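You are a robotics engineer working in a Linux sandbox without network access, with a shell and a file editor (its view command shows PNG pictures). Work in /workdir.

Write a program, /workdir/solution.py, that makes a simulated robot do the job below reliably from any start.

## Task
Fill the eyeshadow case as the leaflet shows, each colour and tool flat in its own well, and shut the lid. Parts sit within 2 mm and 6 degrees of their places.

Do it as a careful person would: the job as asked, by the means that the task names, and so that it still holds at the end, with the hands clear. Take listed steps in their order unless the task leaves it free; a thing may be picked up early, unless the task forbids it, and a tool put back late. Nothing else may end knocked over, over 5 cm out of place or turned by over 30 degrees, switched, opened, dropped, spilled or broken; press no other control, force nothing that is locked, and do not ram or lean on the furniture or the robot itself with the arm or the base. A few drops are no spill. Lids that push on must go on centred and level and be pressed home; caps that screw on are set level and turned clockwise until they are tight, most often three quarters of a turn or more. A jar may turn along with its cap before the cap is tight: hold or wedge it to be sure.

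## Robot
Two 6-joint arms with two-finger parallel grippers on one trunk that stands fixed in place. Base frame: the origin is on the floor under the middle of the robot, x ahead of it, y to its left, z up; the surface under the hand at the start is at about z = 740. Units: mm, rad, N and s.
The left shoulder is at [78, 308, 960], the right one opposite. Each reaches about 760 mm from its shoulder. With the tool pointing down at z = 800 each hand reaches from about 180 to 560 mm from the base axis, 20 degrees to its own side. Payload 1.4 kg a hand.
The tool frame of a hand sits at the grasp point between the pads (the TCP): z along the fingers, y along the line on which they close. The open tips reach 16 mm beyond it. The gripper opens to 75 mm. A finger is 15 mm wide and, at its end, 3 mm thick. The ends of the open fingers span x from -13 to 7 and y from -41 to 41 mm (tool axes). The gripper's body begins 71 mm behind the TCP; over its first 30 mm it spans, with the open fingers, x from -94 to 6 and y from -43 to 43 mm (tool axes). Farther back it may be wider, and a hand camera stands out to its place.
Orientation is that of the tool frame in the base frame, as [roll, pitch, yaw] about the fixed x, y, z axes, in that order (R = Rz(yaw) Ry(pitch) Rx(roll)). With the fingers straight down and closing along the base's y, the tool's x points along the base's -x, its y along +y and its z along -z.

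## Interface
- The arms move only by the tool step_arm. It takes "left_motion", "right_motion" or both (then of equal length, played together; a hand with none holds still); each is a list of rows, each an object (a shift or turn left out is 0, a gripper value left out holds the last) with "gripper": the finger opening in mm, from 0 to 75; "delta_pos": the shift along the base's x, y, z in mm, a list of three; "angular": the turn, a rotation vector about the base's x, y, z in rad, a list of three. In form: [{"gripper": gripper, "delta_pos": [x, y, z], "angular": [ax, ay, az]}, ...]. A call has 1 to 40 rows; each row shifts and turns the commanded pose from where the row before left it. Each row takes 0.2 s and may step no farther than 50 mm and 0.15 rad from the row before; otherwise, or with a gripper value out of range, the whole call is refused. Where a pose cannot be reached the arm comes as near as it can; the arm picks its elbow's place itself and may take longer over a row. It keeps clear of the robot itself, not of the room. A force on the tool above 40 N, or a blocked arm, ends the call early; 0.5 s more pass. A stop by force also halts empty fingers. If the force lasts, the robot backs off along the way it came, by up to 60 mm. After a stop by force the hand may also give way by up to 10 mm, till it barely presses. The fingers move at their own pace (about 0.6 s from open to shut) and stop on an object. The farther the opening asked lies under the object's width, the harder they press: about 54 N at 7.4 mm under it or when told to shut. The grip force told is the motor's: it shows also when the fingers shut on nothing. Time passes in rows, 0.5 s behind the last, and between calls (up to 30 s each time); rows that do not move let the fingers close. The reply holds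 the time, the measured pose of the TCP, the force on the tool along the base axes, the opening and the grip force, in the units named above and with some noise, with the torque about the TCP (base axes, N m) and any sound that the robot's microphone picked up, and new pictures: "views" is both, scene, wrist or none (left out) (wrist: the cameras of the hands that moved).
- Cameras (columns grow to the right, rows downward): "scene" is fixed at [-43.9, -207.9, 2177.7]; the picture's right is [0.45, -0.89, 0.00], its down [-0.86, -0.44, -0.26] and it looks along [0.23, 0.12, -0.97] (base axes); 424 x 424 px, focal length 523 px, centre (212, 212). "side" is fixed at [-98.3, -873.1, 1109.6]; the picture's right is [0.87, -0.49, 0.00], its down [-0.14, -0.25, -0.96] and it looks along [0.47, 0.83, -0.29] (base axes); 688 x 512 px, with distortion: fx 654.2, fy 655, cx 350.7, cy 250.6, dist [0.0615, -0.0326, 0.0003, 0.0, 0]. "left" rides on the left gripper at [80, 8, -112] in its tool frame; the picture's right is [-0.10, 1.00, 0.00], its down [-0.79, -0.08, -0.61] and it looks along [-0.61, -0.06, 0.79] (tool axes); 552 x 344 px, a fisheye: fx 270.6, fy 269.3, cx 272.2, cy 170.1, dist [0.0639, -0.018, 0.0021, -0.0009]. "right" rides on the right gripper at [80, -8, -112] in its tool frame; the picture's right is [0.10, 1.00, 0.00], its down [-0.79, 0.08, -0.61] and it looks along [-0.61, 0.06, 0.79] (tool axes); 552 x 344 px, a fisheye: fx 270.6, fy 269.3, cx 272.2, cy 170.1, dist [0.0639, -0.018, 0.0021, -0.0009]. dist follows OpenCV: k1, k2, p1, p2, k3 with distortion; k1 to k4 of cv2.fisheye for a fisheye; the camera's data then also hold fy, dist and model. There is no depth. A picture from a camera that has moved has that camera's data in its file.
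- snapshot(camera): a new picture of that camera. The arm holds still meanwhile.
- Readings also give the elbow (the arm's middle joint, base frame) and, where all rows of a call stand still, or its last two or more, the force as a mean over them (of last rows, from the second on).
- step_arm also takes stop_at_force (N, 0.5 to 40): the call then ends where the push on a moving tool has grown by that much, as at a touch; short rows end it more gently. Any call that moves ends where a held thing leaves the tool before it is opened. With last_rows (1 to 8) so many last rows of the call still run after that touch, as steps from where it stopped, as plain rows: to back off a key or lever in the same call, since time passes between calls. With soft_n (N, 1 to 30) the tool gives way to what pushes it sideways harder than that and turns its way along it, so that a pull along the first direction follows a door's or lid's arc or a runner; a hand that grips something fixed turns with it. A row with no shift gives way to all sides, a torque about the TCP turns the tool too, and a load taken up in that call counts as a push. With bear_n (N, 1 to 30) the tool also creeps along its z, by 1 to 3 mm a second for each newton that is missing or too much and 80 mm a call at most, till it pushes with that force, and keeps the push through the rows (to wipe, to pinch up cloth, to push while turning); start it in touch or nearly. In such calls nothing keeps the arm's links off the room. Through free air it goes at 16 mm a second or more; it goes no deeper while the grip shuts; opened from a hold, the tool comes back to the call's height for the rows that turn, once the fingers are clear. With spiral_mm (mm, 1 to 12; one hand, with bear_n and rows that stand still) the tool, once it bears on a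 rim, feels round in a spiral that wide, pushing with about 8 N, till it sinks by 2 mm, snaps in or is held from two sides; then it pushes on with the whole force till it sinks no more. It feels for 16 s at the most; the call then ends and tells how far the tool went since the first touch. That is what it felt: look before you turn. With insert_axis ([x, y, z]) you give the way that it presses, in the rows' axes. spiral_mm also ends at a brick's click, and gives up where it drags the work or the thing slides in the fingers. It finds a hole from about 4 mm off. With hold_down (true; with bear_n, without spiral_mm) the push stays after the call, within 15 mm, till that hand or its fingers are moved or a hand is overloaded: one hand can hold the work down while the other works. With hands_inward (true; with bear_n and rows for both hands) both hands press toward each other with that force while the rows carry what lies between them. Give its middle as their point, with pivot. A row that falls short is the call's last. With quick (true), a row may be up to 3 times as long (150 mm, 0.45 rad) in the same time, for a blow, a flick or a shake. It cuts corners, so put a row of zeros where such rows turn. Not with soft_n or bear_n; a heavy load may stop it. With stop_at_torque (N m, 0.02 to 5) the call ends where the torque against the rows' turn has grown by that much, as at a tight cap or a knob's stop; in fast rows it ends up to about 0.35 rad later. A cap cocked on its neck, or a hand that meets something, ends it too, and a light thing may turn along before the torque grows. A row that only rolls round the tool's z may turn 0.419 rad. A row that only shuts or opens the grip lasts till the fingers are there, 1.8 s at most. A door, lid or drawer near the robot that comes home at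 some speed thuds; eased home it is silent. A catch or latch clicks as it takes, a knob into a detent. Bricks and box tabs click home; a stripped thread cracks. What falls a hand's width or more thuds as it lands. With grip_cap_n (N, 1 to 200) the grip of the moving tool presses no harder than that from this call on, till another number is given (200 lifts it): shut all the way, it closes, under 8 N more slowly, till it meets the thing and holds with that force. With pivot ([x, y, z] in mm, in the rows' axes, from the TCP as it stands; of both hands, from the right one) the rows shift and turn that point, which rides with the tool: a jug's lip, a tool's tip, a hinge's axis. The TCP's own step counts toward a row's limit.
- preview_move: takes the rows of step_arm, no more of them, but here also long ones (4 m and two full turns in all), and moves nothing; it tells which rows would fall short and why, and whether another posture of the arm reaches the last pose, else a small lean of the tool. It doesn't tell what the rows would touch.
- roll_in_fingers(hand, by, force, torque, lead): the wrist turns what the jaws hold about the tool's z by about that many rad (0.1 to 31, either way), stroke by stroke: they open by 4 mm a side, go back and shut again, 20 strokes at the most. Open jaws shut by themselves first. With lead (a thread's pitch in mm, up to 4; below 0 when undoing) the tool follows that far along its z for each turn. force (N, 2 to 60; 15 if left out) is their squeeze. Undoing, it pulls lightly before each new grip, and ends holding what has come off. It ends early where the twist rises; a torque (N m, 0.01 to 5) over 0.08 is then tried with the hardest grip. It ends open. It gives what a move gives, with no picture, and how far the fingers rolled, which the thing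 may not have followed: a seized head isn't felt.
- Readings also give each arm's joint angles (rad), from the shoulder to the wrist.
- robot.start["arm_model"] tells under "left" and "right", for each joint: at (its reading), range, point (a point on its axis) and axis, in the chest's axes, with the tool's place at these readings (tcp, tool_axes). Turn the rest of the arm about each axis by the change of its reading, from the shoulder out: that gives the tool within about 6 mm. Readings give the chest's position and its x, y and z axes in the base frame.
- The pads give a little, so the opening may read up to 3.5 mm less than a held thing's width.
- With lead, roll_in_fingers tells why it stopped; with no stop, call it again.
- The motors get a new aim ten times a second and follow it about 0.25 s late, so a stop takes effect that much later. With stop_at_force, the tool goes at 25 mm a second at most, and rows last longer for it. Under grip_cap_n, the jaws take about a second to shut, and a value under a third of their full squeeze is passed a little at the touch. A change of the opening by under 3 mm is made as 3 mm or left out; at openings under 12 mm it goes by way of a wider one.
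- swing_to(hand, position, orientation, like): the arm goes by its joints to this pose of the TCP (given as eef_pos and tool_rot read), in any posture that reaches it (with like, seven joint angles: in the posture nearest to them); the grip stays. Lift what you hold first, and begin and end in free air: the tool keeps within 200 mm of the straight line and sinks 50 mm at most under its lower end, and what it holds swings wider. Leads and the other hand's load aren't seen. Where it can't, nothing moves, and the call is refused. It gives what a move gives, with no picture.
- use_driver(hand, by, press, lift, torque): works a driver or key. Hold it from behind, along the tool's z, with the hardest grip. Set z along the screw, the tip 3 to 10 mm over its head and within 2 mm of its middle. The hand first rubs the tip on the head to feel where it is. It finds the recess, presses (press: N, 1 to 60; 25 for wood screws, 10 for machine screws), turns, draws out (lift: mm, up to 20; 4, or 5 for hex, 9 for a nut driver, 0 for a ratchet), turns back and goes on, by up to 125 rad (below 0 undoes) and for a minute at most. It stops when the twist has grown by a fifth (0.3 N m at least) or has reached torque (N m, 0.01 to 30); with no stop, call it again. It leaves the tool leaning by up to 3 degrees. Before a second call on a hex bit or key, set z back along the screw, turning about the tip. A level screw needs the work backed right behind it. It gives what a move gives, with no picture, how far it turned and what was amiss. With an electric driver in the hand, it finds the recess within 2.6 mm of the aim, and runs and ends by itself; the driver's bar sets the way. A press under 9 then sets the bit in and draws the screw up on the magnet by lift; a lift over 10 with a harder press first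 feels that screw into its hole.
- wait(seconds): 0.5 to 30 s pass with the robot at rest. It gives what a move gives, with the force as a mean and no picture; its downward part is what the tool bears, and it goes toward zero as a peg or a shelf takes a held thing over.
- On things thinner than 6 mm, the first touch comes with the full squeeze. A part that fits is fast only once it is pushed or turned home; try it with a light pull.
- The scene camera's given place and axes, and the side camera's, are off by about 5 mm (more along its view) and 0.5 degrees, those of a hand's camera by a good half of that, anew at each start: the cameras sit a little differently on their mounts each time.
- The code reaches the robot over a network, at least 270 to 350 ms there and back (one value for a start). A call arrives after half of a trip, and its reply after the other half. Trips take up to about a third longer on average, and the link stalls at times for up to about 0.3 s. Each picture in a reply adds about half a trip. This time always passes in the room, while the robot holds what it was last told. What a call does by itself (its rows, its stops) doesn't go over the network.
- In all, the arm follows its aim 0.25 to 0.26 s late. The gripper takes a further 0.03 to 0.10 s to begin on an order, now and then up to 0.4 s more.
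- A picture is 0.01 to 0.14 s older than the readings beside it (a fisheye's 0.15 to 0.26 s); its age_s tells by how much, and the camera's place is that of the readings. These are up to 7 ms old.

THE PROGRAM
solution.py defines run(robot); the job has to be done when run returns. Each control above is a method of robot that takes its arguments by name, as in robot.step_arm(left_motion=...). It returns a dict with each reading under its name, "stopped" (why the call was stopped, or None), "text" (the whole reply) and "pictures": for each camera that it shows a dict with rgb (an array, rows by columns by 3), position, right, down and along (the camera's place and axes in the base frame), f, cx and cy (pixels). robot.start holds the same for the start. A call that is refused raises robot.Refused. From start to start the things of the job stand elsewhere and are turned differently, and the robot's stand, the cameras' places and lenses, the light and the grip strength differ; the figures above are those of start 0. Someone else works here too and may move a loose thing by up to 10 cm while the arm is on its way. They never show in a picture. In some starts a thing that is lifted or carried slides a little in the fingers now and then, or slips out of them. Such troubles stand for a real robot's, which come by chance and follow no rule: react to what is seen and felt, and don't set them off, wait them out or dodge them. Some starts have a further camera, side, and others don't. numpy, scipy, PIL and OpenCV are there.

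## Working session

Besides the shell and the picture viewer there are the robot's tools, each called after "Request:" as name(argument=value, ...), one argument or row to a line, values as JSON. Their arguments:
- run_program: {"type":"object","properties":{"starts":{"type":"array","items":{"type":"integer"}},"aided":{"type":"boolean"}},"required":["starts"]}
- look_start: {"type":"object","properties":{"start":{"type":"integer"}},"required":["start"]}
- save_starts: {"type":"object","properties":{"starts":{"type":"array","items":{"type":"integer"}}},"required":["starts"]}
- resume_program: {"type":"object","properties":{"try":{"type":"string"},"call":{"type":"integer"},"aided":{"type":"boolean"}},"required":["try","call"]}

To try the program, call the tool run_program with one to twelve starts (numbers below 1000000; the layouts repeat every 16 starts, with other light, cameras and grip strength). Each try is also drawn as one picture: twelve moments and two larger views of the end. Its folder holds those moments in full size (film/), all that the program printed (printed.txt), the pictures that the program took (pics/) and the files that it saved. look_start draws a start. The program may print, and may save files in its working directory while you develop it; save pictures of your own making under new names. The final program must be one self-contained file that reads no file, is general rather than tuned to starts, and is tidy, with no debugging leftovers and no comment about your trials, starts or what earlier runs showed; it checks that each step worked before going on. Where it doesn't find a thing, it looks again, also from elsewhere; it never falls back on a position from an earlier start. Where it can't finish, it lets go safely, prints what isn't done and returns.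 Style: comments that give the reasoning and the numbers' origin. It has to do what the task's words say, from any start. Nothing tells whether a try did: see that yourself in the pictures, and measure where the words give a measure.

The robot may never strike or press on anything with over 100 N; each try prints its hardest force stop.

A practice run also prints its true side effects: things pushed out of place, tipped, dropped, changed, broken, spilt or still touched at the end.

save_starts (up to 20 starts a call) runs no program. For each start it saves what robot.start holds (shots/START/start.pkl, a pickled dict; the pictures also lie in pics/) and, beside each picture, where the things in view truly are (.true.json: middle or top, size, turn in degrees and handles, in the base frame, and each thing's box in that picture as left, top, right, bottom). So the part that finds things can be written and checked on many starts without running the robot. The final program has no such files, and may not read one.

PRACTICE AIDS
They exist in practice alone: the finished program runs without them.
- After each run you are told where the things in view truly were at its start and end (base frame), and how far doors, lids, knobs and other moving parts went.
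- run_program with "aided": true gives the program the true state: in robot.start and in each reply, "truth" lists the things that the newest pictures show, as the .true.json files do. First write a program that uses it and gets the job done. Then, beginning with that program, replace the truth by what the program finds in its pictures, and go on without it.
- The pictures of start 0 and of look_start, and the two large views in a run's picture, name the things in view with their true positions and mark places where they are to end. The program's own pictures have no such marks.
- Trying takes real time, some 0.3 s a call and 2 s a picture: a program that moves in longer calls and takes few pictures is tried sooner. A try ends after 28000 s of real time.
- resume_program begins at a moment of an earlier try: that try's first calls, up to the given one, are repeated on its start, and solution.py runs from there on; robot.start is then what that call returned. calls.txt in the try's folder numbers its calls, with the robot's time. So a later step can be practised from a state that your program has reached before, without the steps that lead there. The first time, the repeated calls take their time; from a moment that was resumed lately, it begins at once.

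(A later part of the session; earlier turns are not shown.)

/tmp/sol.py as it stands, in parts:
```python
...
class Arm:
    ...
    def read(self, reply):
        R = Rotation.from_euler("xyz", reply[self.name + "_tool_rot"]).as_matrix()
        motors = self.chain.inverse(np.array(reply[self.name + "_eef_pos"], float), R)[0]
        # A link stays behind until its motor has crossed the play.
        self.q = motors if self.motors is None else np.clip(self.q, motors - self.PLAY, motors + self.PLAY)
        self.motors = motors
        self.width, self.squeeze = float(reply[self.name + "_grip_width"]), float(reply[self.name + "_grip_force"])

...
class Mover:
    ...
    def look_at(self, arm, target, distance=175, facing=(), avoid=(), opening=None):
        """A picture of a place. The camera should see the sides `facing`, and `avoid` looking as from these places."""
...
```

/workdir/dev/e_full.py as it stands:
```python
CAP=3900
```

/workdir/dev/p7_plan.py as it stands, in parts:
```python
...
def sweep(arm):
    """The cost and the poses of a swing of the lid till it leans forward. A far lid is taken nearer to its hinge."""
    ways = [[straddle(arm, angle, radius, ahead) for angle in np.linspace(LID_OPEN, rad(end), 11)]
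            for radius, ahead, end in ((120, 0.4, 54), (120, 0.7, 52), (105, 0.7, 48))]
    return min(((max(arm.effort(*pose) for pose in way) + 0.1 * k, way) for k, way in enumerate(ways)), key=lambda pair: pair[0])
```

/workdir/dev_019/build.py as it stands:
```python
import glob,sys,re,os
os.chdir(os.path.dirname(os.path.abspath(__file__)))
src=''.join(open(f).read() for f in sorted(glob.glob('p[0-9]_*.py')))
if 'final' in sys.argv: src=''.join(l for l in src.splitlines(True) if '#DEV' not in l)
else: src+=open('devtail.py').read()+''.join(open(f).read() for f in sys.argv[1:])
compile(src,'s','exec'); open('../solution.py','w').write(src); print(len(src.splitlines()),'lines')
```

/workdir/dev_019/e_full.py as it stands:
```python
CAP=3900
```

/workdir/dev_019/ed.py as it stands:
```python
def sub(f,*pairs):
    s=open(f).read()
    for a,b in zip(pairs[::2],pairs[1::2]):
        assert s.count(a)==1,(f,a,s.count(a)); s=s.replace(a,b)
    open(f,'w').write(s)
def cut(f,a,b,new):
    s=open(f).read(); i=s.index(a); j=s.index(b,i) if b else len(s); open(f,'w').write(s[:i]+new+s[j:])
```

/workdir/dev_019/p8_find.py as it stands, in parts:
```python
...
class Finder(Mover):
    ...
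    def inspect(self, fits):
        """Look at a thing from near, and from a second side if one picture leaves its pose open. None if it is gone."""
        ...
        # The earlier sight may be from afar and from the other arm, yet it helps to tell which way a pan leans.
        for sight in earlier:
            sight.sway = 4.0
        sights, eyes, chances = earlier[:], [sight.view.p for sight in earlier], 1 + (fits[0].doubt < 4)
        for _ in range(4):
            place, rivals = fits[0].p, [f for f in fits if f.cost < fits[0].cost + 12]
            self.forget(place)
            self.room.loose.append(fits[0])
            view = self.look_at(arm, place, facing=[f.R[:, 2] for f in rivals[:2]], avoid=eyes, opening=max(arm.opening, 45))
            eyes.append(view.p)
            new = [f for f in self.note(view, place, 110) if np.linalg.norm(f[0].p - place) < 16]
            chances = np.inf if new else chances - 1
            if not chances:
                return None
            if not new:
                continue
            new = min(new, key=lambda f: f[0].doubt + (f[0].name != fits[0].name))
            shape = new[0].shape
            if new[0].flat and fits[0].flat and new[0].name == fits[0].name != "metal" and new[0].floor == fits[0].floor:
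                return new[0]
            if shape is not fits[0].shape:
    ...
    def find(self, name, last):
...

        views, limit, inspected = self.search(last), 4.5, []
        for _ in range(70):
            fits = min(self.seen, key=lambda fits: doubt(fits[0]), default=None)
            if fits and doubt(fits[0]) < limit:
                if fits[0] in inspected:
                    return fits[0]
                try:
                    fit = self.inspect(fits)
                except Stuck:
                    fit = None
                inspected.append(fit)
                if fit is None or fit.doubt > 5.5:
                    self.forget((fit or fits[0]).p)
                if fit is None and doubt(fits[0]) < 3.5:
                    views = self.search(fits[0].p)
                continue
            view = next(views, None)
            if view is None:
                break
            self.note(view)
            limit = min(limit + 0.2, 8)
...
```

```bash
cd /workdir; cat dev/p1_core.py dev/p2_model.py
```

```text
"""Fill the eyeshadow case as its leaflet shows and shut the lid."""
import copy

import cv2
import numpy as np
from scipy import ndimage as ndi
from scipy.spatial.transform import Rotation

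cv2.setNumThreads(1)
UP = np.array([0.0, 0.0, 1.0])
HANDS = ("left", "right")
rad = np.radians


# ---------------------------------------------------------------- small geometry

def unit(v):
    v = np.asarray(v, float)
    return v / np.maximum(np.linalg.norm(v, axis=-1, keepdims=True), 1e-12)


def turn(w):
    """Rotation matrix of a rotation vector."""
    return cv2.Rodrigues(np.asarray(w, float))[0]


def turn_of(R):
    """Rotation vector of a rotation matrix."""
    return Rotation.from_matrix(R).as_rotvec()


def wrap(a, period=2 * np.pi):
    return (a + period / 2) % period - period / 2


def heading(a):
    return np.array([np.cos(a), np.sin(a), 0.0])


def tool_axes(yaw, pitch=0.0):
    """Fingers down, camera toward -heading(yaw); pitch swings the tips ahead along the heading."""
    return turn([0, 0, yaw]) @ turn([0, -pitch, 0]) @ np.diag([-1.0, 1.0, -1.0])


def solve(residual, x, spread, noise, soft, rounds=2):
    """Least squares with a zero-mean prior of the given spread; misfits beyond `soft` count less (Cauchy)."""
    x, prior = np.array(x, float), 1 / np.square(spread)
    for _ in range(rounds):
        r = residual(x)
        J = np.stack([(residual(x + 1e-3 * e) - r) / 1e-3 for e in np.eye(len(x))], 1)
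        step = np.zeros(len(x))
        for scale in (4 * soft, 2 * soft, soft, soft, soft):
            w = 1 / (1 + ((r + J @ step) / scale) ** 2) / np.square(noise)
            step = -np.linalg.solve(J.T @ (J * w[:, None]) + np.diag(prior), J.T @ (w * r) + prior * x)
        x += step
    return x


# ---------------------------------------------------------------- pictures

class View:
    """A picture with its lens model and the place (p) and axes (R) of its camera."""

    def __init__(self, picture):
        self.rgb = np.asarray(picture["rgb"], np.float32)
        self.grey = self.rgb.mean(2)
        self.p = np.array(picture["position"], float)
        u, _, vt = np.linalg.svd(np.array([picture[k] for k in ("right", "down", "along")], float).T)
        self.R = u @ vt
        self.f = np.array([picture["f"], picture.get("fy", picture["f"])], float)
        self.c = np.array([picture["cx"], picture["cy"]], float)
        self.fisheye = picture.get("model") == "fisheye"
        self.k = np.array(picture.get("dist", np.zeros(5)), float)
        self.hidden = np.zeros(self.grey.shape, np.uint8)

    def stretch(self, s):
        """Radial distortion factor for a squared angle (fisheye) or a squared tangent."""
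        k = self.k
        if self.fisheye:
            return 1 + s * (k[0] + s * (k[1] + s * (k[2] + s * k[3])))
        return 1 + np.minimum(s, 1) * (k[0] + np.minimum(s, 1) * k[1])

    def pixel(self, X, p=None, R=None):
        d = (np.asarray(X, float) - (self.p if p is None else p)) @ (self.R if R is None else R)
        r = np.hypot(d[..., 0], d[..., 1]) + 1e-9
        t = np.arctan2(r, d[..., 2])
        t = np.minimum(t, 1.7) if self.fisheye else np.tan(np.minimum(t, 1.4))
        return d[..., :2] * (t * self.stretch(t * t) / r)[..., None] * self.f + self.c

    def ray(self, uv):
        a = (np.asarray(uv, float) - self.c) / self.f
        bent = t = np.linalg.norm(a, axis=-1) + 1e-9
        for _ in range(8):
            t = bent / self.stretch(t * t)
        t = t if self.fisheye else np.arctan(t)
        return np.concatenate([a * (np.sin(t) / bent)[..., None], np.cos(t)[..., None]], -1) @ self.R.T

    def on_level(self, uv, z):
        d = self.ray(uv)
        return self.p + d * ((z - self.p[2]) / np.minimum(d[..., 2], -1e-3))[..., None]

    def sample(self, image, uv):
        uv = np.asarray(uv, np.float32)
        flat = uv.reshape(-1, 2)
        rows = -(-len(flat) // 1024)
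        grid = np.resize(flat, (max(rows, 1) * 1024, 2)).reshape(-1, 1024, 2)
        out = cv2.remap(image, grid, None, cv2.INTER_CUBIC, borderMode=cv2.BORDER_REPLICATE)
        return out.reshape(-1, *image.shape[2:])[:len(flat)].reshape(uv.shape[:-1] + image.shape[2:])

    def shows(self, uv, margin=4):
        h, w = self.grey.shape
        u, v = np.round(uv[..., 0]).astype(int), np.round(uv[..., 1]).astype(int)
        inside = (u >= margin) & (u < w - margin) & (v >= margin) & (v < h - margin)
        return inside & (self.hidden[np.clip(v, 0, h - 1), np.clip(u, 0, w - 1)] == 0)


# ---------------------------------------------------------------- kinematics

class Chain:
    """One arm: a swivel, three parallel pitch joints, a sideways wrist joint and a roll."""
    USED = [0, 1, 3, 4, 5, 6]  # the third of the seven reported joints does not exist on this arm

    def __init__(self, model, chest, axes):
        self.at = np.array(model["at"], float)[self.USED]
        self.range = np.array(model["range"], float)[self.USED]
        self.point = np.array(model["point"], float)[self.USED] @ axes + chest
        self.axis = unit(np.array(model["axis"], float)[self.USED] @ axes)
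        self.tcp = np.array(model["tcp"], float) @ axes + chest
        u, _, vt = np.linalg.svd((np.array(model["tool_axes"], float) @ axes).T)
        self.R = u @ vt
        self.base = self.point[0]
        # The last two axes meet in a point that rides with the tool.
        s = np.linalg.lstsq(np.c_[self.axis[4], -self.axis[5]], self.point[5] - self.point[4], rcond=None)[0]
        wrist = self.point[4] + s[0] * self.axis[4]
        self.wrist = (wrist - self.tcp) @ self.R
        self.hand = np.linalg.norm(wrist - self.point[3])
        self.upper, self.fore = np.linalg.norm(np.diff(self.point[1:4], axis=0), axis=1)
        self.shoulder = np.array([np.linalg.norm((self.point[1] - self.base)[:2]), self.point[1, 2]])
        side = np.cross(UP, unit((wrist - self.base) * [1, 1, 0]))
        self.sense = np.sign([self.axis[0] @ UP, *(self.axis[1:4] @ side),
                              self.axis[4] @ np.cross(side, self.R[:, 2]), self.axis[5] @ self.R[:, 2]])
        self.zero = self.angles(self.tcp, self.R)[0]

    def forward(self, q):
        R, t = np.eye(3), np.zeros(3)
        for point, axis, angle in zip(self.point, self.axis, q - self.at):
            Q = turn(axis * angle)
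            R, t = R @ Q, t + R @ (point - Q @ point)
        return R @ self.tcp + t, R @ self.R

    def angles(self, p, R):
        """Link angles for a pose, and by how many mm the stretched arm would outreach it."""
        wrist = p + R @ self.wrist - self.base * [1, 1, 0]
        swivel = np.arctan2(wrist[1], wrist[0])
        x, _, z = (turn([0, 0, -swivel]) @ R).T
        hand = np.arctan2(-z[0], -z[2])
        along = np.array([-np.sin(hand), 0, -np.cos(hand)])
        across = np.array([along[2], 0, -along[0]])
        sideways = np.arctan2(-z[1], z @ along)
        roll = np.arctan2(x @ np.cross(z, across), x @ across)
        r, h = np.array([np.hypot(*wrist[:2]), wrist[2]]) - self.hand * along[::2] - self.shoulder
        d = np.hypot(r, h)
        a, b = self.upper, self.fore
        elbow = np.arccos(np.clip((d * d - a * a - b * b) / (2 * a * b), -1, 1))
        upper = np.arctan2(r, h) - np.arctan2(b * np.sin(elbow), a + b * np.cos(elbow))
        return np.array([swivel, upper, elbow, hand - upper - elbow, sideways, roll]), a + b - d

    def inverse(self, p, R):
        angles, spare = self.angles(p, R)
        return self.at + (angles - self.zero) * self.sense, spare


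# ---------------------------------------------------------------- edges

def trace(start, end, outward, count):
    """Points along a straight edge, as rows of place, direction and the way to its bright side."""
    start, end = np.array(start, float), np.array(end, float)
    share = (np.arange(count)[:, None] + 0.5) / count
    return np.stack(np.broadcast_arrays(start + share * (end - start), unit(end - start), outward), 1)


def placed(edge, p, R):
    edge = edge @ R.T
    edge[:, 0] += p
    return edge


def across(view, edge):
    """Pixels of edge points and the picture's directions across the edge, toward its bright side."""
    uv = view.pixel(edge[:, 0])
    n = unit(view.pixel(edge[:, 0] + 0.1 * edge[:, 1]) - uv)[:, ::-1] * [1, -1]
    return uv, n * np.sign(((view.pixel(edge[:, 0] + 0.1 * edge[:, 2]) - uv) * n).sum(1, keepdims=True))


def profiles(view, image, uv, n, reach):
    """The image along each direction in quarter pixels, averaged over three pixels' width."""
    s = np.arange(-reach - 1, reach + 1.01, 0.25)
    t = n[:, ::-1] * [1, -1]
    at = uv[:, None] + n[:, None] * s[:, None]
    return s, sum(view.sample(image, at + k * t[:, None]) for k in (-1, 0, 1)) / 3


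def peaks(s, score):
    """Where each row of scores is highest, between samples, and that height (0 if it is at an end)."""
    k = score[:, 4:-4].argmax(1) + 4
    a, b, c = (score[np.arange(len(k)), k + i] for i in (-1, 0, 1))
    return s[k] + 0.125 * (a - c) / np.minimum(a - 2 * b + c, -1e-6), b * (k > 4) * (k < len(s) - 5)


def find_steps(view, edge, reach):
    """The dark-to-bright steps within `reach` pixels of an edge: model points, pixels found, normals."""
    uv, n = across(view, edge)
    seen = view.shows(uv - n * min(reach, 4)) & view.shows(uv + n * min(reach, 4))
    edge, uv, n = edge[seen], uv[seen], n[seen]
    s, grey = profiles(view, view.grey, uv, n, reach)
    offset, slope = peaks(s, 4 * ndi.gaussian_filter1d(grey, 2.0, axis=1, order=1))
    good = slope > 0.06 * grey.mean(1)
    return edge[good, 0], (uv + n * offset[:, None])[good], n[good]


def match(view, outlines, xs, ys, yaws, gap):
    """The shift and turn of some (image, edge) pairs that best puts dark inside the edges and light outside."""
    shifts = np.array([(x, y, 0) for x in xs for y in ys], np.float32)
    best = (-np.inf,)
    for yaw in yaws:
        score = 0
        for image, edge in outlines:
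            uv = [view.pixel((edge[:, 0] + d * edge[:, 2]) @ turn([0, 0, yaw]).T + shifts[:, None]) for d in (-gap, gap)]
            inner, outer = (view.sample(image, at) for at in uv)
            contrast = np.clip((outer - inner) / (np.abs(outer) + 5), -0.4, 0.4) / 0.4
            score = score + (contrast * view.shows(uv[0]) * view.shows(uv[1])).mean(1) / len(outlines)
        best = max(best, (score.max(), yaw, int(score.argmax())))
    return shifts[best[2]].astype(float), best[1], best[0]


def around(middle, span, step):
    return middle + step * np.arange(-(span // step), span // step + 1)


# ---------------------------------------------------------------- the things, as measured in the hand cameras

# Places count from the middle of the case's top as it stands at first: x toward the hinge, y to the left.
CASE = np.array([80.4, 134.75])  # half sizes
BOARD = np.array([[-109.5, -342.3], [218.5, 342.3]])  # corners
WELL_Z, REST_Z, BOARD_Z, TABLE_Z = -3.8, -2.3, -7.6, -19.6
RESTS = np.array([[75.0, -259.0], [189.0, -215.0]])  # corners of the patch with the tools' two rows of wooden rests
HEIGHT = 9.0  # of pans and tools alike
LEAFLET, LEAN = (424.0, 304.0), rad(60)


def outside(xy, low, high):
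    """Distance of points from a rectangle, below zero inside it."""
    d = np.maximum(low - xy[..., :2], xy[..., :2] - high)
    return np.minimum(d.max(-1), 0) + np.linalg.norm(np.maximum(d, 0), axis=-1)


class Case:
    """Where the case stands. It is light and lies loose on the board, so a push may shift it."""

    def __init__(self):
        self.p, self.R = np.zeros(3), np.eye(3)

    def local(self, X):
        return (X - self.p) @ self.R

    def pose(self, p, R):
        """A pose that is given relative to the case."""
        return self.p + self.R @ p, self.R @ R

    def distance(self, X):
        return outside(self.local(X), -CASE, CASE)

    def seat(self, name):
        return self.pose(WELL[name], SEATED)

    def sinks(self, X):
        """Whether all these points lie over one well, give or take 1.5 mm."""
        X = self.local(np.atleast_2d(X)) * [1, 1, 0] + UP * (WELL_Z + HEIGHT / 2)
        return any(SHAPE[name].distance(X, WELL[name], SEATED).max() < 2.4 for name in WELL)


case = Case()


def ground(X, grow=0.0):
    """Height of case, board or table under points, with their edges moved out by `grow`."""
    return np.where(case.distance(X) < grow, 0.0, np.where(outside(X, *BOARD) < grow, BOARD_Z, TABLE_Z))


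def rim_outline(half):
    """A circle or a rectangle with these half sizes, but for its corners."""
    if half[0] == half[1]:
        out = np.array([heading(a) for a in np.arange(48) * np.pi / 24])
        return np.stack([out * half[0], np.cross(UP, out), out], 1)
    sides = []
    for axis in (0, 1):
        for sign in (-1, 1):
            out, run = sign * np.eye(3)[axis], np.eye(3)[1 - axis] * (half[1 - axis] - 2)
            sides.append(trace(out * half[axis] - run, out * half[axis] + run, out, 10 + 8 * axis))
    return np.concatenate(sides)


class Shape:
    """A pan: its size, the outline of the powder, which ends `rim` short of that, and the outline of its well."""

    tool = False
    slack = 15.0  # on their way down the fingers are so much wider than the thing
    bare = 3.2  # so much of it is left below the fingertips, to go into the well

    def __init__(self, size, rim, well):
        self.round = size[0] == size[1]
        self.half = np.array(size) / 2
        self.moments = (self.half - rim) / (2 if self.round else np.sqrt(3))
        self.edge, self.well = rim_outline(self.half - rim), rim_outline(np.array(well) / 2)[::2]
        square = np.array([[x, y, 0] for x in (-1, 0, 1) for y in (-1, 0, 1) if x or y])
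        self.corners = (self.edge[::2, 2] if self.round else square) * [*self.half, 0]

    def distance(self, X, p, R):
        """Distance of points from a pan whose face has this pose."""
        local = (X - p) @ R
        side = np.hypot(local[..., 0], local[..., 1]) - self.half[0] if self.round else outside(local, -self.half, self.half)
        return np.maximum(side, np.abs(local[..., 2] + HEIGHT / 2) - HEIGHT / 2)

    def hull(self, p, R):
        """Points round the top and the bottom of a pan whose face has this pose."""
        return p + np.concatenate([self.corners, self.corners - HEIGHT * UP]) @ R.T


class Stick(Shape):
    """A tool: a round handle and a tip, posed like a long pan that just encloses it, with x toward the tip.

    `handle` gives the radius along the handle, and `tint` the weights of red, green and blue that set it off
    from the board, the case, the wood and its own tip.
    """
    tool = True
    slack, bare = 13.0, 0.5

    def __init__(self, handle, tint):
        super().__init__((72.5, HEIGHT), 0, (74.3, 11.2))
        self.stations, self.radii = np.array(handle, float).T
        self.tint = np.array(tint, np.float32)

    def outline(self, eye):
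        """The handle's sides and ends as seen from a place, all in the tool's own frame."""
        x, axis = np.eye(3)[0], -UP * HEIGHT / 2
        toward = unit((eye - axis) * [0, 1, 1])
        aside = np.cross(x, toward)
        rows = [[axis + s * x + way * aside * np.interp(s, self.stations, self.radii), x, way * aside]
                for way in (-1, 1) for s in np.linspace(self.stations[0] + 2, self.stations[-1] - 2, 16)]
        # The butt shows the far half of its rim to an eye behind it; the tip hides the far half of the other end.
        for k, way, half in ((0, -1, np.sign(eye[0] - self.stations[0])), (-1, 1, 1)):
            for a in np.linspace(-0.55, 0.55, 5):
                out = half * toward * np.cos(a) + aside * np.sin(a)
                rows.append([axis + self.stations[k] * x + self.radii[k] * out, np.cross(x, out), way * x])
        return np.array(rows)

    def tinge(self, view):
        """A picture in which the handle has about 1 and grey things 0, whatever the shade."""
        return cv2.GaussianBlur((view.rgb / view.board) @ self.tint / (view.grey / view.board.mean() + 0.5), (0, 0), 0.8)


ROUND, DEEP = Shape((27, 27), 0.6, (28.86, 28.86)), Shape((49, 28), 0.65, (51.0, 29.7))
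TOOLS = {"applicator": Stick([(-36.4, 4.65), (13, 4.75), (19.7, 3.3)], (2.7, -4.5, 1.8)),
         "brush": Stick([(-36.3, 4.2), (10, 4.3), (25, 3.6)], (-1.4, 5.2, -3.8)),
         "pencil": Stick([(-36.3, 4.1), (19.5, 4.1)], (-2.6, 0, 2.6))}

# The leaflet's view from above, row by row from the hinge and from left to right: each row's shape, x and pitch,
# and each powder's red, green and blue as multiples of the board's grey.
ROWS = [(DEEP, 55.2, 63.45, {"pearl": (1.45, 1.38, 1.27), "champagne": (1.3, 1.07, 0.78), "rose": (1.37, 0.97, 0.98),
                             "bronze": (1.0, 0.62, 0.41)}),
        (ROUND, 11.95, 42.3, {"white": (1.5, 1.49, 1.48), "yellow": (1.42, 1.19, 0.24), "orange": (1.5, 0.76, 0.28),
                              "red": (1.2, 0.27, 0.3), "pink": (1.52, 0.87, 1.14), "purple": (0.68, 0.38, 0.97)}),
        (ROUND, -31.3, 42.3, {"green": (0.47, 0.91, 0.39), "teal": (0.19, 0.93, 0.95), "blue": (0.32, 0.55, 1.15),
                              "grey": (0.84, 0.85, 0.91), "brown": (0.68, 0.44, 0.28), "black": (0.22, 0.21, 0.22)})]
SHAPE = {name: shape for shape, _, _, row in ROWS for name in row} | TOOLS
COLOUR = {name: np.array(colour) for *_, row in ROWS for name, colour in row.items()}
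# The leaflet's second step puts in the tools, in the front row with their tips to the right, and the deep pans.
WELL = {name: np.array([x, pitch * ((len(row) - 1) / 2 - k), WELL_Z + HEIGHT])
        for _, x, pitch, row in [(None, -66.0, 84.6, TOOLS), *ROWS] for k, name in enumerate(row)}
SEATED = turn([0, 0, -np.pi / 2])
NEUTRAL = ("white", "grey")
# What else has a pan's outline: the bare metal of one that lies face down, and an empty well.
OTHERS = {"metal": np.array([1.0, 0.98, 0.95]), "well": np.array([0.36, 0.35, 0.36])}


def case_outline(camera):
    """The dark case against the board: a wall that faces the camera shows its foot, the others their top."""
    sides = []
    for axis in (0, 1):
        for sign in (-1, 1):
            out, run = sign * np.eye(3)[axis], np.eye(3)[1 - axis] * (CASE[1 - axis] - 10)
            middle = out * CASE[axis] + UP * BOARD_Z * (camera @ out > CASE[axis])
            sides.append(trace(middle - run, middle + run, out, int(CASE[1 - axis] / 2.5)))
    return np.concatenate(sides)


def well_outline(camera, name):
    """An empty well's rim, where the shaded wall under it faces the camera."""
    edge = placed(SHAPE[name].well, WELL[name] * [1, 1, 0], SEATED)
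    return edge[(unit(camera - edge[:, 0]) * edge[:, 2]).sum(1) < -0.3]


def frame_outline(corners, count):
    """The edges of a flat four-cornered thing."""
    corners = np.array(corners, float)
    return np.concatenate([trace(a, b, unit((a + b) / 2 - corners.mean(0)), count)
                           for a, b in zip(corners, np.roll(corners, -1, 0))])


def find_station(picture):
    """From the scene camera: the case's place and yaw in the base frame, the leaflet's in the case's, a score."""
    view = View(picture)
    view.p[2] -= 740 - TABLE_Z
    tint = 100 * (view.rgb[..., 0] - view.rgb[..., 2]) / (view.grey + 10)
    # Board and leaflet are grey and white on a table of warm wood.
    warmth = cv2.GaussianBlur(np.maximum(tint - np.percentile(tint, 10), 0) + 5, (0, 0), 0.8)
    (x0, y0), (x1, y1) = BOARD
    board = frame_outline([[x, y, BOARD_Z] for x, y in ((x0, y0), (x1, y0), (x1, y1), (x0, y1))], 9)
    outlines = [(view.grey, case_outline(np.zeros(3))[::6]), (warmth, board)]
    p, yaw, _ = match(view, outlines, around(450, 230, 12), around(0, 360, 12), around(0, 0.5, 0.07), 12)
    p, yaw, score = match(view, outlines, around(p[0], 16, 2), around(p[1], 16, 2), around(yaw, 0.07, 0.01), 4)
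    back = turn([0, 0, -yaw])
    view.p, view.R = back @ (view.p - p), back @ view.R
    top = LEAFLET[1] * np.array([np.cos(LEAN), 0, np.sin(LEAN)])
    sheet = np.array([[0, -1, 0], [0, 1, 0], [0, 1, 0], [0, -1, 0]]) * LEAFLET[0] / 2 + [0 * top, 0 * top, top, top]
    outlines = [(warmth, frame_outline(sheet + UP * TABLE_Z, 12))]
    at, turned, _ = match(view, outlines, around(270, 60, 8), around(0, 120, 8), around(0, 0.4, 0.04), 10)
    at, turned, _ = match(view, outlines, around(at[0], 12, 2), around(at[1], 12, 2), around(turned, 0.05, 0.01), 4)
    return p + UP * (740 - TABLE_Z), yaw, (at, turned), score


def finger_corners(width, side):
    """Corners of one finger in the tool frame: the tip's three, its back's knee and heel, the pad's heel."""
    corners = [[6.15, 0, 14.4], [6.15, 2.8, 14.4], [-4.3, 0, 14.4], [6.35, 7.47, -12.8], [6.5, 20.7, -45],
               [-53.9, 2.5, -40]]
    return (np.array(corners) + [0, width / 2, 0]) * [1, side, 1]


def finger_outline(width):
    lines = []
    for side in (-1, 1):
        inner, outer, rear, knee, heel, pad = finger_corners(width, side)
        lines += [trace(inner, outer, UP, 7)[2:5], trace(outer, knee, [0, side, 0], 12)[1:],
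                  trace(knee, heel, [0, side, 0], 16), trace(rear - [0, 0.8 * side, 0], pad, [0, -side, 0], 26)[5:]]
    return np.concatenate(lines)
```

```bash
cd /workdir; cat dev/p4_pans.py; cat dev/an.py
```

```text
# ---------------------------------------------------------------- finding pans

# Brightness, and two colour differences that count double: the metal round the powder has every brightness.
OPPONENT = np.array([[1, 1, 1], [3, -3, 0], [1.7, 1.7, -3.4]], np.float32).T / 3


def board_colour(view):
    """The grey board's colour in this picture, against which all others are taken; None if it is not in sight."""
    x, y = np.meshgrid(np.arange(-100, 215, 12.0), np.arange(-330, 335, 12.0))
    X = np.stack([x.ravel(), y.ravel(), np.full(x.size, BOARD_Z)], 1)
    X = X[(np.abs(case.local(X)[:, 1]) > CASE[1] + 12) | (case.local(X)[:, 0] < -CASE[0] - 8)]
    uv = view.pixel(X)
    seen = view.shows(uv, 8) & (unit(X - view.p)[:, 2] < -0.4)
    return np.median(view.sample(view.rgb, uv[seen]), axis=0) if seen.sum() > 20 else None


def patches(view):
    """Outlines of evenly coloured, convex patches that could be a pan's face."""
    smooth = cv2.GaussianBlur(np.sqrt(view.rgb + 8), (0, 0), 1.0) @ OPPONENT
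    slope = np.sqrt((cv2.Sobel(smooth, -1, 1, 0) ** 2 + cv2.Sobel(smooth, -1, 0, 1) ** 2).sum(2))
    found = []
    for level in np.percentile(slope, 35) * np.array([9, 5.5, 3.6, 2.6, 2.0]):
        even = cv2.morphologyEx(((slope < level) & (view.hidden == 0)).astype(np.uint8), cv2.MORPH_OPEN, np.ones((3, 3)))
        _, labels, stats, middles = cv2.connectedComponentsWithStats(even, connectivity=4)
        spots = view.on_level(middles, BOARD_Z)
        mm = np.linalg.norm(spots - view.p, axis=1) / view.f[0]
        area = stats[:, 4] * mm ** 2
        for k in np.nonzero((stats[:, 4] > 25) & (area > 60) & (area < 2000) & (mm < 2))[0]:
            x, y, w, h, count = stats[k]
            hull = cv2.convexHull(np.argwhere(labels[y:y + h, x:x + w] == k)[:, ::-1].astype(np.int32))[:, 0] + [x, y]
            if count > 0.85 * cv2.contourArea(hull) and all(np.linalg.norm(middles[k] - m) > 2.5 for m, _ in found):
                found.append((middles[k], hull.astype(float)))
    return [hull for _, hull in found]


def widened(uv, pixels):
    ring = pixels * np.array([heading(a)[:2] for a in np.arange(12) * np.pi / 6])
    return cv2.convexHull((uv[:, None] + ring).reshape(-1, 2).astype(np.float32))[:, 0]


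def poses_of(view, uv, shape):
    """The poses in which a face of this shape has the outline's middle and second moments."""
    rays = view.ray(uv)
    axis = unit(rays.mean(0))
    right = unit(np.cross(view.R[:, 1], axis))
    frame = np.c_[right, np.cross(axis, right), axis]
    flat = 1000 * rays @ frame[:, :2] / (rays @ axis)[:, None]
    m = cv2.moments(flat.astype(np.float32))
    middle = np.array([m["m10"], m["m01"]]) / m["m00"]
    sizes, axes = np.linalg.eigh(np.array([[m["mu20"], m["mu11"]], [m["mu11"], m["mu02"]]]) / m["m00"])
    root = axes * np.sqrt(np.maximum(sizes, 1e-3)) @ axes.T
    # Stretched to equal moments a rectangle is a square, whose sides show its turn.
    angle = rad(cv2.minAreaRect(((flat - middle) @ np.linalg.inv(root)).astype(np.float32))[2])
    for spin in (0.0,) if shape.round else (angle, angle + np.pi / 2):
        A = root @ turn([0, 0, spin])[:2, :2] / shape.moments
        _, s, vt = np.linalg.svd(A)
        for sign in (-1, 1):
            long, short = (frame @ np.vstack([A / s[0], sign * np.sqrt(1 - (s[1] / s[0]) ** 2) * vt[1]])).T
            yield view.p + frame @ np.r_[middle, 1000] / s[0], np.c_[long, -short, np.cross(short, long)]


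class Sight:
    """Where a face's outline runs in one picture: going outward, the first clear step away from its colour.

    Blur moves that step inward by some 0.2 mm, more or less so with colour and lens: `grow` is this likely error.
    """
    grow = -0.2
    sway = 1.2  # pixels by which the whole picture may be off against a later one

    def __init__(self, view, shape, p, R, reach):
        self.view, self.edge = view, shape.edge
        inner = view.pixel(p + np.concatenate([shape.edge[::2, 0] * 0.3, shape.edge[:, 0] * 0.62]) @ R.T)
        inner = view.sample(view.rgb, inner[view.shows(inner, 1)])
        uv, n = across(view, placed(self.edge, p, R))
        seen = view.shows(uv - n * reach, 2) & view.shows(uv + n * 2, 2)
        self.index, self.uv, self.n = np.zeros(0, int), uv[:0], n[:0]
        self.shown, self.colour, self.rim = seen.mean(), np.ones(3), 0.0
        if len(inner) < 12 or seen.sum() < 8:
            return
        self.colour = np.median(inner, axis=0)
        s, rgb = profiles(view, view.rgb, uv[seen], n[seen], reach)
        change = ndi.gaussian_filter1d((rgb - self.colour) @ OPPONENT, 2.0, axis=1)
        offset, good = self.steps(s, change)
        self.index, self.uv, self.n = np.nonzero(seen)[0][good], (uv[seen] + n[seen] * offset[:, None])[good], n[seen][good]
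        if good.any():
            self.rim = np.median(np.where(np.abs(s - offset[:, None]) < 1.2, change[..., 0], -np.inf).max(1)[good])

    def steps(self, s, change):
        slope = 4 * np.gradient(np.linalg.norm(change, axis=2), axis=1)
        least = np.maximum(0.4 * slope.max(1, keepdims=True), 2.5)
        top = (slope >= least) & (slope >= np.roll(slope, -1, 1)) & (slope >= np.roll(slope, 1, 1))
        first = top[:, 2:].argmax(1) + 2
        offset, height = peaks(s, np.where(np.arange(len(s)) <= first[:, None] + 1, slope, 0))
        return offset, height >= least[:, 0]

    def misfit(self, p, R, grow, shift=0.0):
        edge = self.edge[self.index]
        return ((self.view.pixel(p + (edge[:, 0] + grow * edge[:, 2]) @ R.T) + shift - self.uv) * self.n).sum(1)


class RimSight(Sight):
    """Against the dark case, the outer edge of the bright rim is the plainer one: the steepest fall in brightness."""
    grow = 0.6

    def steps(self, s, change):
        offset, fall = peaks(s, -4 * np.gradient(change[..., 0], axis=1))
        return offset, fall > 4


class ToolSight(Sight):
    """Where a handle's outline runs in one picture: the steepest fall of its tinge."""
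    grow = 0.0

    def __init__(self, view, shape, p, R, reach):
        self.view, self.edge = view, shape.outline((view.p - p) @ R)
        uv, n = across(view, placed(self.edge, p, R))
        seen = view.shows(uv - n * 2, 2) & view.shows(uv + n * 2, 2)
        s, tinge = profiles(view, shape.tinge(view), uv, n, reach)
        offset, fall = peaks(s, -4 * ndi.gaussian_filter1d(tinge, 2.5, axis=1, order=1))
        good = seen & (fall > 0.05)
        self.index, self.uv, self.n, self.shown = np.nonzero(good)[0], (uv + n * offset[:, None])[good], n[good], seen.mean()


class Fit:
    """The pose of a face that best explains some sights, held near (p, R) within `spread` (mm and 0.01 rad).

    Each outline may be too large or small by `give` mm.
    """

    def __init__(self, shape, sights, p, R, spread, floor=None, give=0.3, steady=False):
        count = len(sights)

        def pose(x):
            return p + x[:3], R @ turn(0.01 * x[3:6])

        def misfit(x):
            at, axes = pose(x)
            shifts = np.r_[x[6 + count:], 0, 0].reshape(-1, 2)
            out = [s.misfit(at, axes, s.grow + grow, shift) for s, grow, shift in zip(sights, x[6:], shifts)]
            if floor is not None:
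                out.append(np.full(25, 0.2 * (shape.hull(at, axes)[:, 2].min() - floor)))
            return np.concatenate(out)

        spread = np.r_[spread, np.full(count, give), np.repeat([0.4 if steady else s.sway for s in sights[:-1]], 2)]
        if shape.tool:
            spread[3] = 0.01  # a turn about its own axis does not show
        x = solve(misfit, np.zeros(len(spread)), spread, 0.7, 0.5, rounds=3)
        self.shape, self.sights, (self.p, self.R), self.grow = shape, sights, pose(x), sights[-1].grow + x[5 + count]
        r = misfit(x)
        found = sum(len(s.index) for s in sights)
        shown = sum(s.shown * len(s.edge) for s in sights)
        self.support = (np.abs(r[:found]) < (1.2 if shape.tool else 0.7)).sum() / max(shown, 1)
        self.cost = 0.5 * np.log1p((r / 0.5) ** 2).sum() + 0.8 * (shown - found) + ((x / spread) ** 2).sum()
        self.tilt = np.arccos(np.clip(self.R[2, 2], -1, 1))


FREE = np.array([30, 30, 30, 50, 50, 50])
FLAT = np.array([30, 30, 1.0, 1.0, 1.0, 50])


def levelled(R):
    return turn([0, 0, np.arctan2(R[1, 0], R[0, 0])])


def rest(shape, sights, p, R):
    """The likeliest way in which a pan near this pose rests: flat on a surface, or leaning with its foot on one."""
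    eye, fits = sights[-1].view.p, []
    for floor in (TABLE_Z, BOARD_Z, 0.0, WELL_Z, WELL_Z + HEIGHT) + (REST_Z,) * shape.tool:
        for axes, spread in ((levelled(R), FLAT), (R, FREE)):
            flat = spread is FLAT
            rise = -shape.hull(np.zeros(3), axes)[:, 2].min()
            scale = (floor + rise - eye[2]) / (p[2] - eye[2])
            at = eye + (p - eye) * scale
            hull = shape.hull(at, axes)
            foot = at if flat else hull[hull[:, 2].argmin()]
            surface = 0.0 if floor > BOARD_Z else floor
            borne = outside(at, *RESTS) < 0 if floor == REST_Z else ground(foot, -4) <= surface <= ground(foot, 4)
            if borne and floor in (0.0, WELL_Z) and (flat or floor == WELL_Z):
                borne = case.sinks(hull if flat else foot) == (floor == WELL_Z)
            if abs(scale - 1) > 0.17 or not borne or (flat and R[2, 2] < 0.9):
                continue
            fit = Fit(shape, sights, at, axes, spread, None if flat else floor)
            hull = shape.hull(fit.p, fit.R)
            # Nothing reaches into the board, and a pan can only lean where there is an edge to lean on.
            fit.cost += max(0, (np.minimum(ground(hull, -2), BOARD_Z) - hull[:, 2]).max() - 1.5) ** 2
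            # It seldom lies on top of others, or on the board among the rests.
            fit.cost += 6 * (floor > 0) + 4 * (shape.tool and floor == BOARD_Z and outside(at, *RESTS) < 0)
            if not flat:
                propped = floor > BOARD_Z or (ground(hull, 3).max() > floor and fit.tilt > 0.2)
                fit.cost += 3 if propped or fit.tilt > 1.35 else 9
            fit.floor, fit.flat = floor, flat
            fits.append(fit)
    return min(fits, key=lambda f: f.cost, default=None)


def unlike(colour, other, dim=0.0):
    """How much two colours differ. Shade changes the hue little, the brightness much, the more so by `dim`."""
    colour, other = np.maximum(colour, 0.01), np.maximum(other, 0.01)
    shade = np.log(colour.sum() / other.sum())
    hue = np.log((colour / np.exp(shade) + 0.2) / (other + 0.2))
    return np.hypot(np.linalg.norm(hue) / 0.05, (shade + 0.2 * dim) / (0.16 + 0.08 * dim))


def misfits(shape, colour, dim=0.0):
    """How badly each name fits a colour."""
    names = {**{n: c for n, c in COLOUR.items() if SHAPE[n] is shape}, **OTHERS}
    return {name: unlike(colour, known, dim) for name, known in names.items()}


def surroundings(fit):
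    """The colour just beyond a face, on the sides where the pan's own wall does not show."""
    view, edge = fit.sights[-1].view, placed(fit.shape.edge, fit.p, fit.R)
    uv = view.pixel(edge[:, 0] + 3.5 * edge[:, 2])
    uv = uv[view.shows(uv, 2) & ((unit(view.p - edge[:, 0]) * edge[:, 2]).sum(1) < 0.12)]
    return np.median(view.sample(view.rgb, uv), axis=0) / view.board if len(uv) > 4 else np.ones(3)


def named(fit):
    """Give a fit its name, and a doubt that is 1 to 3 for a good sight from near."""
    sight = fit.sights[-1]
    fit.doubt = 8 * (1 - fit.support) + np.linalg.norm(fit.p - sight.view.p) / 200
    if fit.shape.tool:
        fit.name = next(name for name in TOOLS if TOOLS[name] is fit.shape)
        return fit
    colour, beyond, on_case = sight.colour / sight.view.board, surroundings(fit), case.distance(fit.p) < 0
    contrast = unlike(colour, beyond)
    # Where the board round it lies in the hand's shadow, so does the pan.
    if ground(fit.p, -20) == ground(fit.p, 25) == BOARD_Z:
        colour = colour / np.clip(beyond.mean() / 0.95, 0.7, 1)
    fit.misfits = misfits(fit.shape, colour, max(fit.tilt, 1.0 * on_case))
    fit.name, misfit = min(fit.misfits.items(), key=lambda item: item[1])
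    # Only its bright rim tells the black pan from a well, whose floor looks like the case however that shines.
    if fit.name in ("black", "well") or on_case and contrast < 2:
        rimmed = sight.rim > 0.08 * sight.view.board.mean() and fit.grow < sight.grow + 0.9
        fit.name = "black" if rimmed and fit.name in ("black", "well") else "well"
    # A patch in the colour of what is round it is more often wood grain or a label than a pan.
    fit.doubt += misfit + 2.5 * max(0, 1 - contrast)
    return fit


def may_be(fit, name):
    """Whether a face could have this colour. In shadow or aslant, white, grey and bare metal look much alike."""
    if named(fit).name in (name, "well") or name == "black":
        return fit.name == name
    if fit.tilt > 0.4 and {fit.name, name} < {*NEUTRAL, "metal"}:
        return True
    return fit.misfits[name] < min(fit.misfits.values()) + 1.8


def follow(view, shape, p, R, reaches=(3.5, 2.5), spread=FREE, give=0.4, floor=None, dark=False, support=0.7):
    """The thing near a guessed pose, by whichever kind of outline is the cleaner; None if it is not there."""
    fits = []
    dark = dark or case.distance(view.on_level(view.pixel(p), 0.0)) < 10
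    for kind in (ToolSight,) if shape.tool else (Sight, RimSight) if dark else (Sight,):
        at, axes = p, R
        for reach in reaches:
            fit = Fit(shape, [kind(view, shape, at, axes, reach)], p, R, spread, floor, give)
            at, axes = fit.p, fit.R
            if fit.support < 0.4:
                break
        fits += [fit] * int(fit.support > support)
    return min(fits, key=lambda fit: fit.cost, default=None)


def distinct(fits):
    """Of some poses of one thing, best first, those that truly differ."""
    fits = sorted(fits, key=lambda f: f.cost / len(f.shape.edge))
    return [f for k, f in enumerate(fits) if f.shape is fits[0].shape and all(f.R[:, 2] @ g.R[:, 2] < 0.99 for g in fits[:k])]


def find_pans(view, near=None, radius=0.0):
    """All faces in a picture, or those round a place, each as the list of its possible poses, best first."""
    found = []
    for uv in patches(view):
        spot = view.on_level(uv.mean(0), BOARD_Z)
        away = np.linalg.norm(spot - view.p)
        if near is not None and np.linalg.norm((spot - near)[:2]) > radius + 20 or view.p[2] < 0.3 * away:
            continue
        fits = []
        colour = np.median(view.sample(view.rgb, (uv + uv.mean(0)) / 2), axis=0) / view.board
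        for shape in (ROUND, DEEP):
            if min(min(misfits(shape, colour, dim).values()) for dim in (0, 1.2)) > 6:
                continue
            # A patch ends two to four pixels inside its edge, the farther the stronger the contrast.
            for p, R in (pose for pixels in (2.2, 3.7) for pose in poses_of(view, widened(uv, pixels), shape)):
                if any(f.shape is shape and f.support > 0.9 and f.R[:, 2] @ R[:, 2] > 0.96 for f in fits):
                    continue
                if abs(np.linalg.norm(p - view.p) / away - 1) < 0.3 and R[2, 2] > -0.3 and unit(view.p - p) @ R[:, 2] > 0.22:
                    fit = follow(view, shape, p, R, give=0.01)
                    fit = fit and fit.sights[0].shown > 0.6 and rest(shape, fit.sights, fit.p, fit.R)
                    if fit and fit.support > 0.7 and fit.R[2, 2] > -0.25 and unit(view.p - fit.p) @ fit.R[:, 2] > 0.22:
                        fits.append(named(fit))
        fits = distinct(f for f in fits if f.name != "well" and f.doubt < 8)
        found += [fits] * bool(fits)
    found.sort(key=lambda fits: fits[0].cost)
    return [f for k, f in enumerate(found) if all(np.linalg.norm(f[0].p - g[0].p) > 9 for g in found[:k])]


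def find_tools(view):
    """The tools in a picture: streaks of a handle's tinge and size, with something that stands out beyond one end."""
    found = []
    for shape in TOOLS.values():
        tinge = cv2.morphologyEx(shape.tinge(view), cv2.MORPH_CLOSE, np.ones((5, 5)))
        fits = []
        for level in (0.42, 0.58, 0.74):
            _, labels, stats, _ = cv2.connectedComponentsWithStats(((tinge > level) & (view.hidden == 0)).astype(np.uint8))
            for k in np.nonzero((stats[:, 4] > 150) & (stats[:, 4] < 6000))[0]:
                X = view.on_level(np.argwhere(labels == k)[:, ::-1], 0.0)
                along = np.linalg.svd(X - X.mean(0), full_matrices=False)[2][0]
                low, high = np.percentile(X @ along, [1, 99])
                scale = np.ptp(shape.stations) / (high - low + 1)
                if not 0.8 < scale < 1.25 or not 1.2 < (X @ np.cross(UP, along)).std() < 4.5:
                    continue
                middle = X.mean(0) + along * ((low + high) / 2 - X.mean(0) @ along)
                middle = view.p + (middle - view.p) * min(scale, 1.15)
                ways = []
                for way in (along, -along):
                    p = middle - way * shape.stations[[0, -1]].mean()
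                    beyond = p + np.arange(26, 35, 2.0)[:, None, None] * way + np.array([[0], [-7], [7]]) * np.cross(UP, way)
                    shade = np.log(np.maximum(view.sample(view.rgb, view.pixel(beyond)), 0) / view.board + 0.2)
                    ways.append((np.linalg.norm((shade[:, 1:] - shade[:, :1]) @ OPPONENT, axis=2).min(1).mean(), p, way))
                (butt, _, _), (tip, p, way) = sorted(ways, key=lambda w: w[0])
                fit = follow(view, shape, p + UP * HEIGHT / 2, np.c_[way, np.cross(UP, way), UP], (5, 3, 2.5), FREE * [1, 1, 1, 1, 0.1, 1], 0.2)
                fit = fit and fit.sights[0].shown > 0.93 and rest(shape, fit.sights, fit.p, fit.R)
                if fit and fit.support > 0.7 and tip > 0.1:
                    fits.append(named(fit))
                    fit.doubt += 4 * butt / tip
        found += [[min(fits, key=lambda f: f.doubt)]] if fits else []
    return found
import sys,re,glob
# compact story of a run: an.py 016 [starts]
run=sys.argv[1]
for d in sorted(glob.glob(f'/workdir/runs/{run}_start*')):
    if sys.argv[2:] and d.split('start')[-1] not in sys.argv[2:]: continue
    out=[];t0=0;cur=''
    for l in open(d+'/log.txt'):
        w=l.split()
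        if len(w)<3 or not w[0].isdigit(): out.append(l.rstrip()[:150]); continue
        k=w[2]; t=int(w[1])
        if k=='layout': out.append(f'== {d[-11:]} layout {w[3]}')
        elif k=='calibrated': t0=t
        elif k=='found': cur+=f' |{w[0]}'+('M' if w[3]=='metal' else '')
        elif k=='plan': cur+=(w[5][1] if w[5]!='None' else 'X')+('' if w[-1]=='True' else '*')
        elif k=='note': cur+='n' if not cur.endswith('n') else ''; 
        elif k=='touch': cur+='t'
        elif k=='round': cur+='r'
        elif k=='closed': cur+='C'
        elif k=='gone': cur+='(gone)'
        elif k=='blind': cur+='b'
        elif k=='entry': cur+='E'
        elif k=='settle' and 'E' in cur.split('|')[-1]: cur+='s'
        elif k=='held' and cur and cur[-1] in 'sd': cur+='d'
        elif k=='sits?': cur+='?'
        elif k=='shove': cur+='S'
        elif k=='put': cur+='P'
        elif k=='NOT': cur+='-' if w[3]=='SEATED' else '(NH)'
        elif k in('LOST','STOPPED','tight','case','CHECK','anchor'): cur+=f'({k})'
        elif k in('DONE','FAILED','CAP'): out.append(f"{(w[3] if len(w)>3 else '')[:5]} {'' if k=='DONE' else k} {t-t0}s{cur}"); cur=''; t0=t
        elif k in('swept','pressed','END','TOUCH'): out.append(l.strip()[:120])
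    if cur: out.append(cur)
    print('\n'.join(out))
```

```bash
cd /workdir/dev; cat > /tmp/e.py <<'E'
from ed import *
sub('p8_find.py','''                try:
                    fit = self.inspect(fits)
                except Stuck:
                    fit = None
                inspected.append(fit)
''','''                fit = self.inspect(fits)
                inspected.append(fit)
''','''            view = self.look_at(arm, place, facing=[f.R[:, 2] for f in rivals[:2]], avoid=eyes, opening=max(arm.opening, 45))
''','''            try:
                view = self.look_at(arm, place, facing=[f.R[:, 2] for f in rivals[:2]], avoid=eyes, opening=max(arm.opening, 45))
            except Stuck:
                return None
''')
E
python3 -c "exec(open('/tmp/e.py').read())"; python3 build.py e_full.py; cp -r ../dev ../dev_024
```

```text
2356 lines
```

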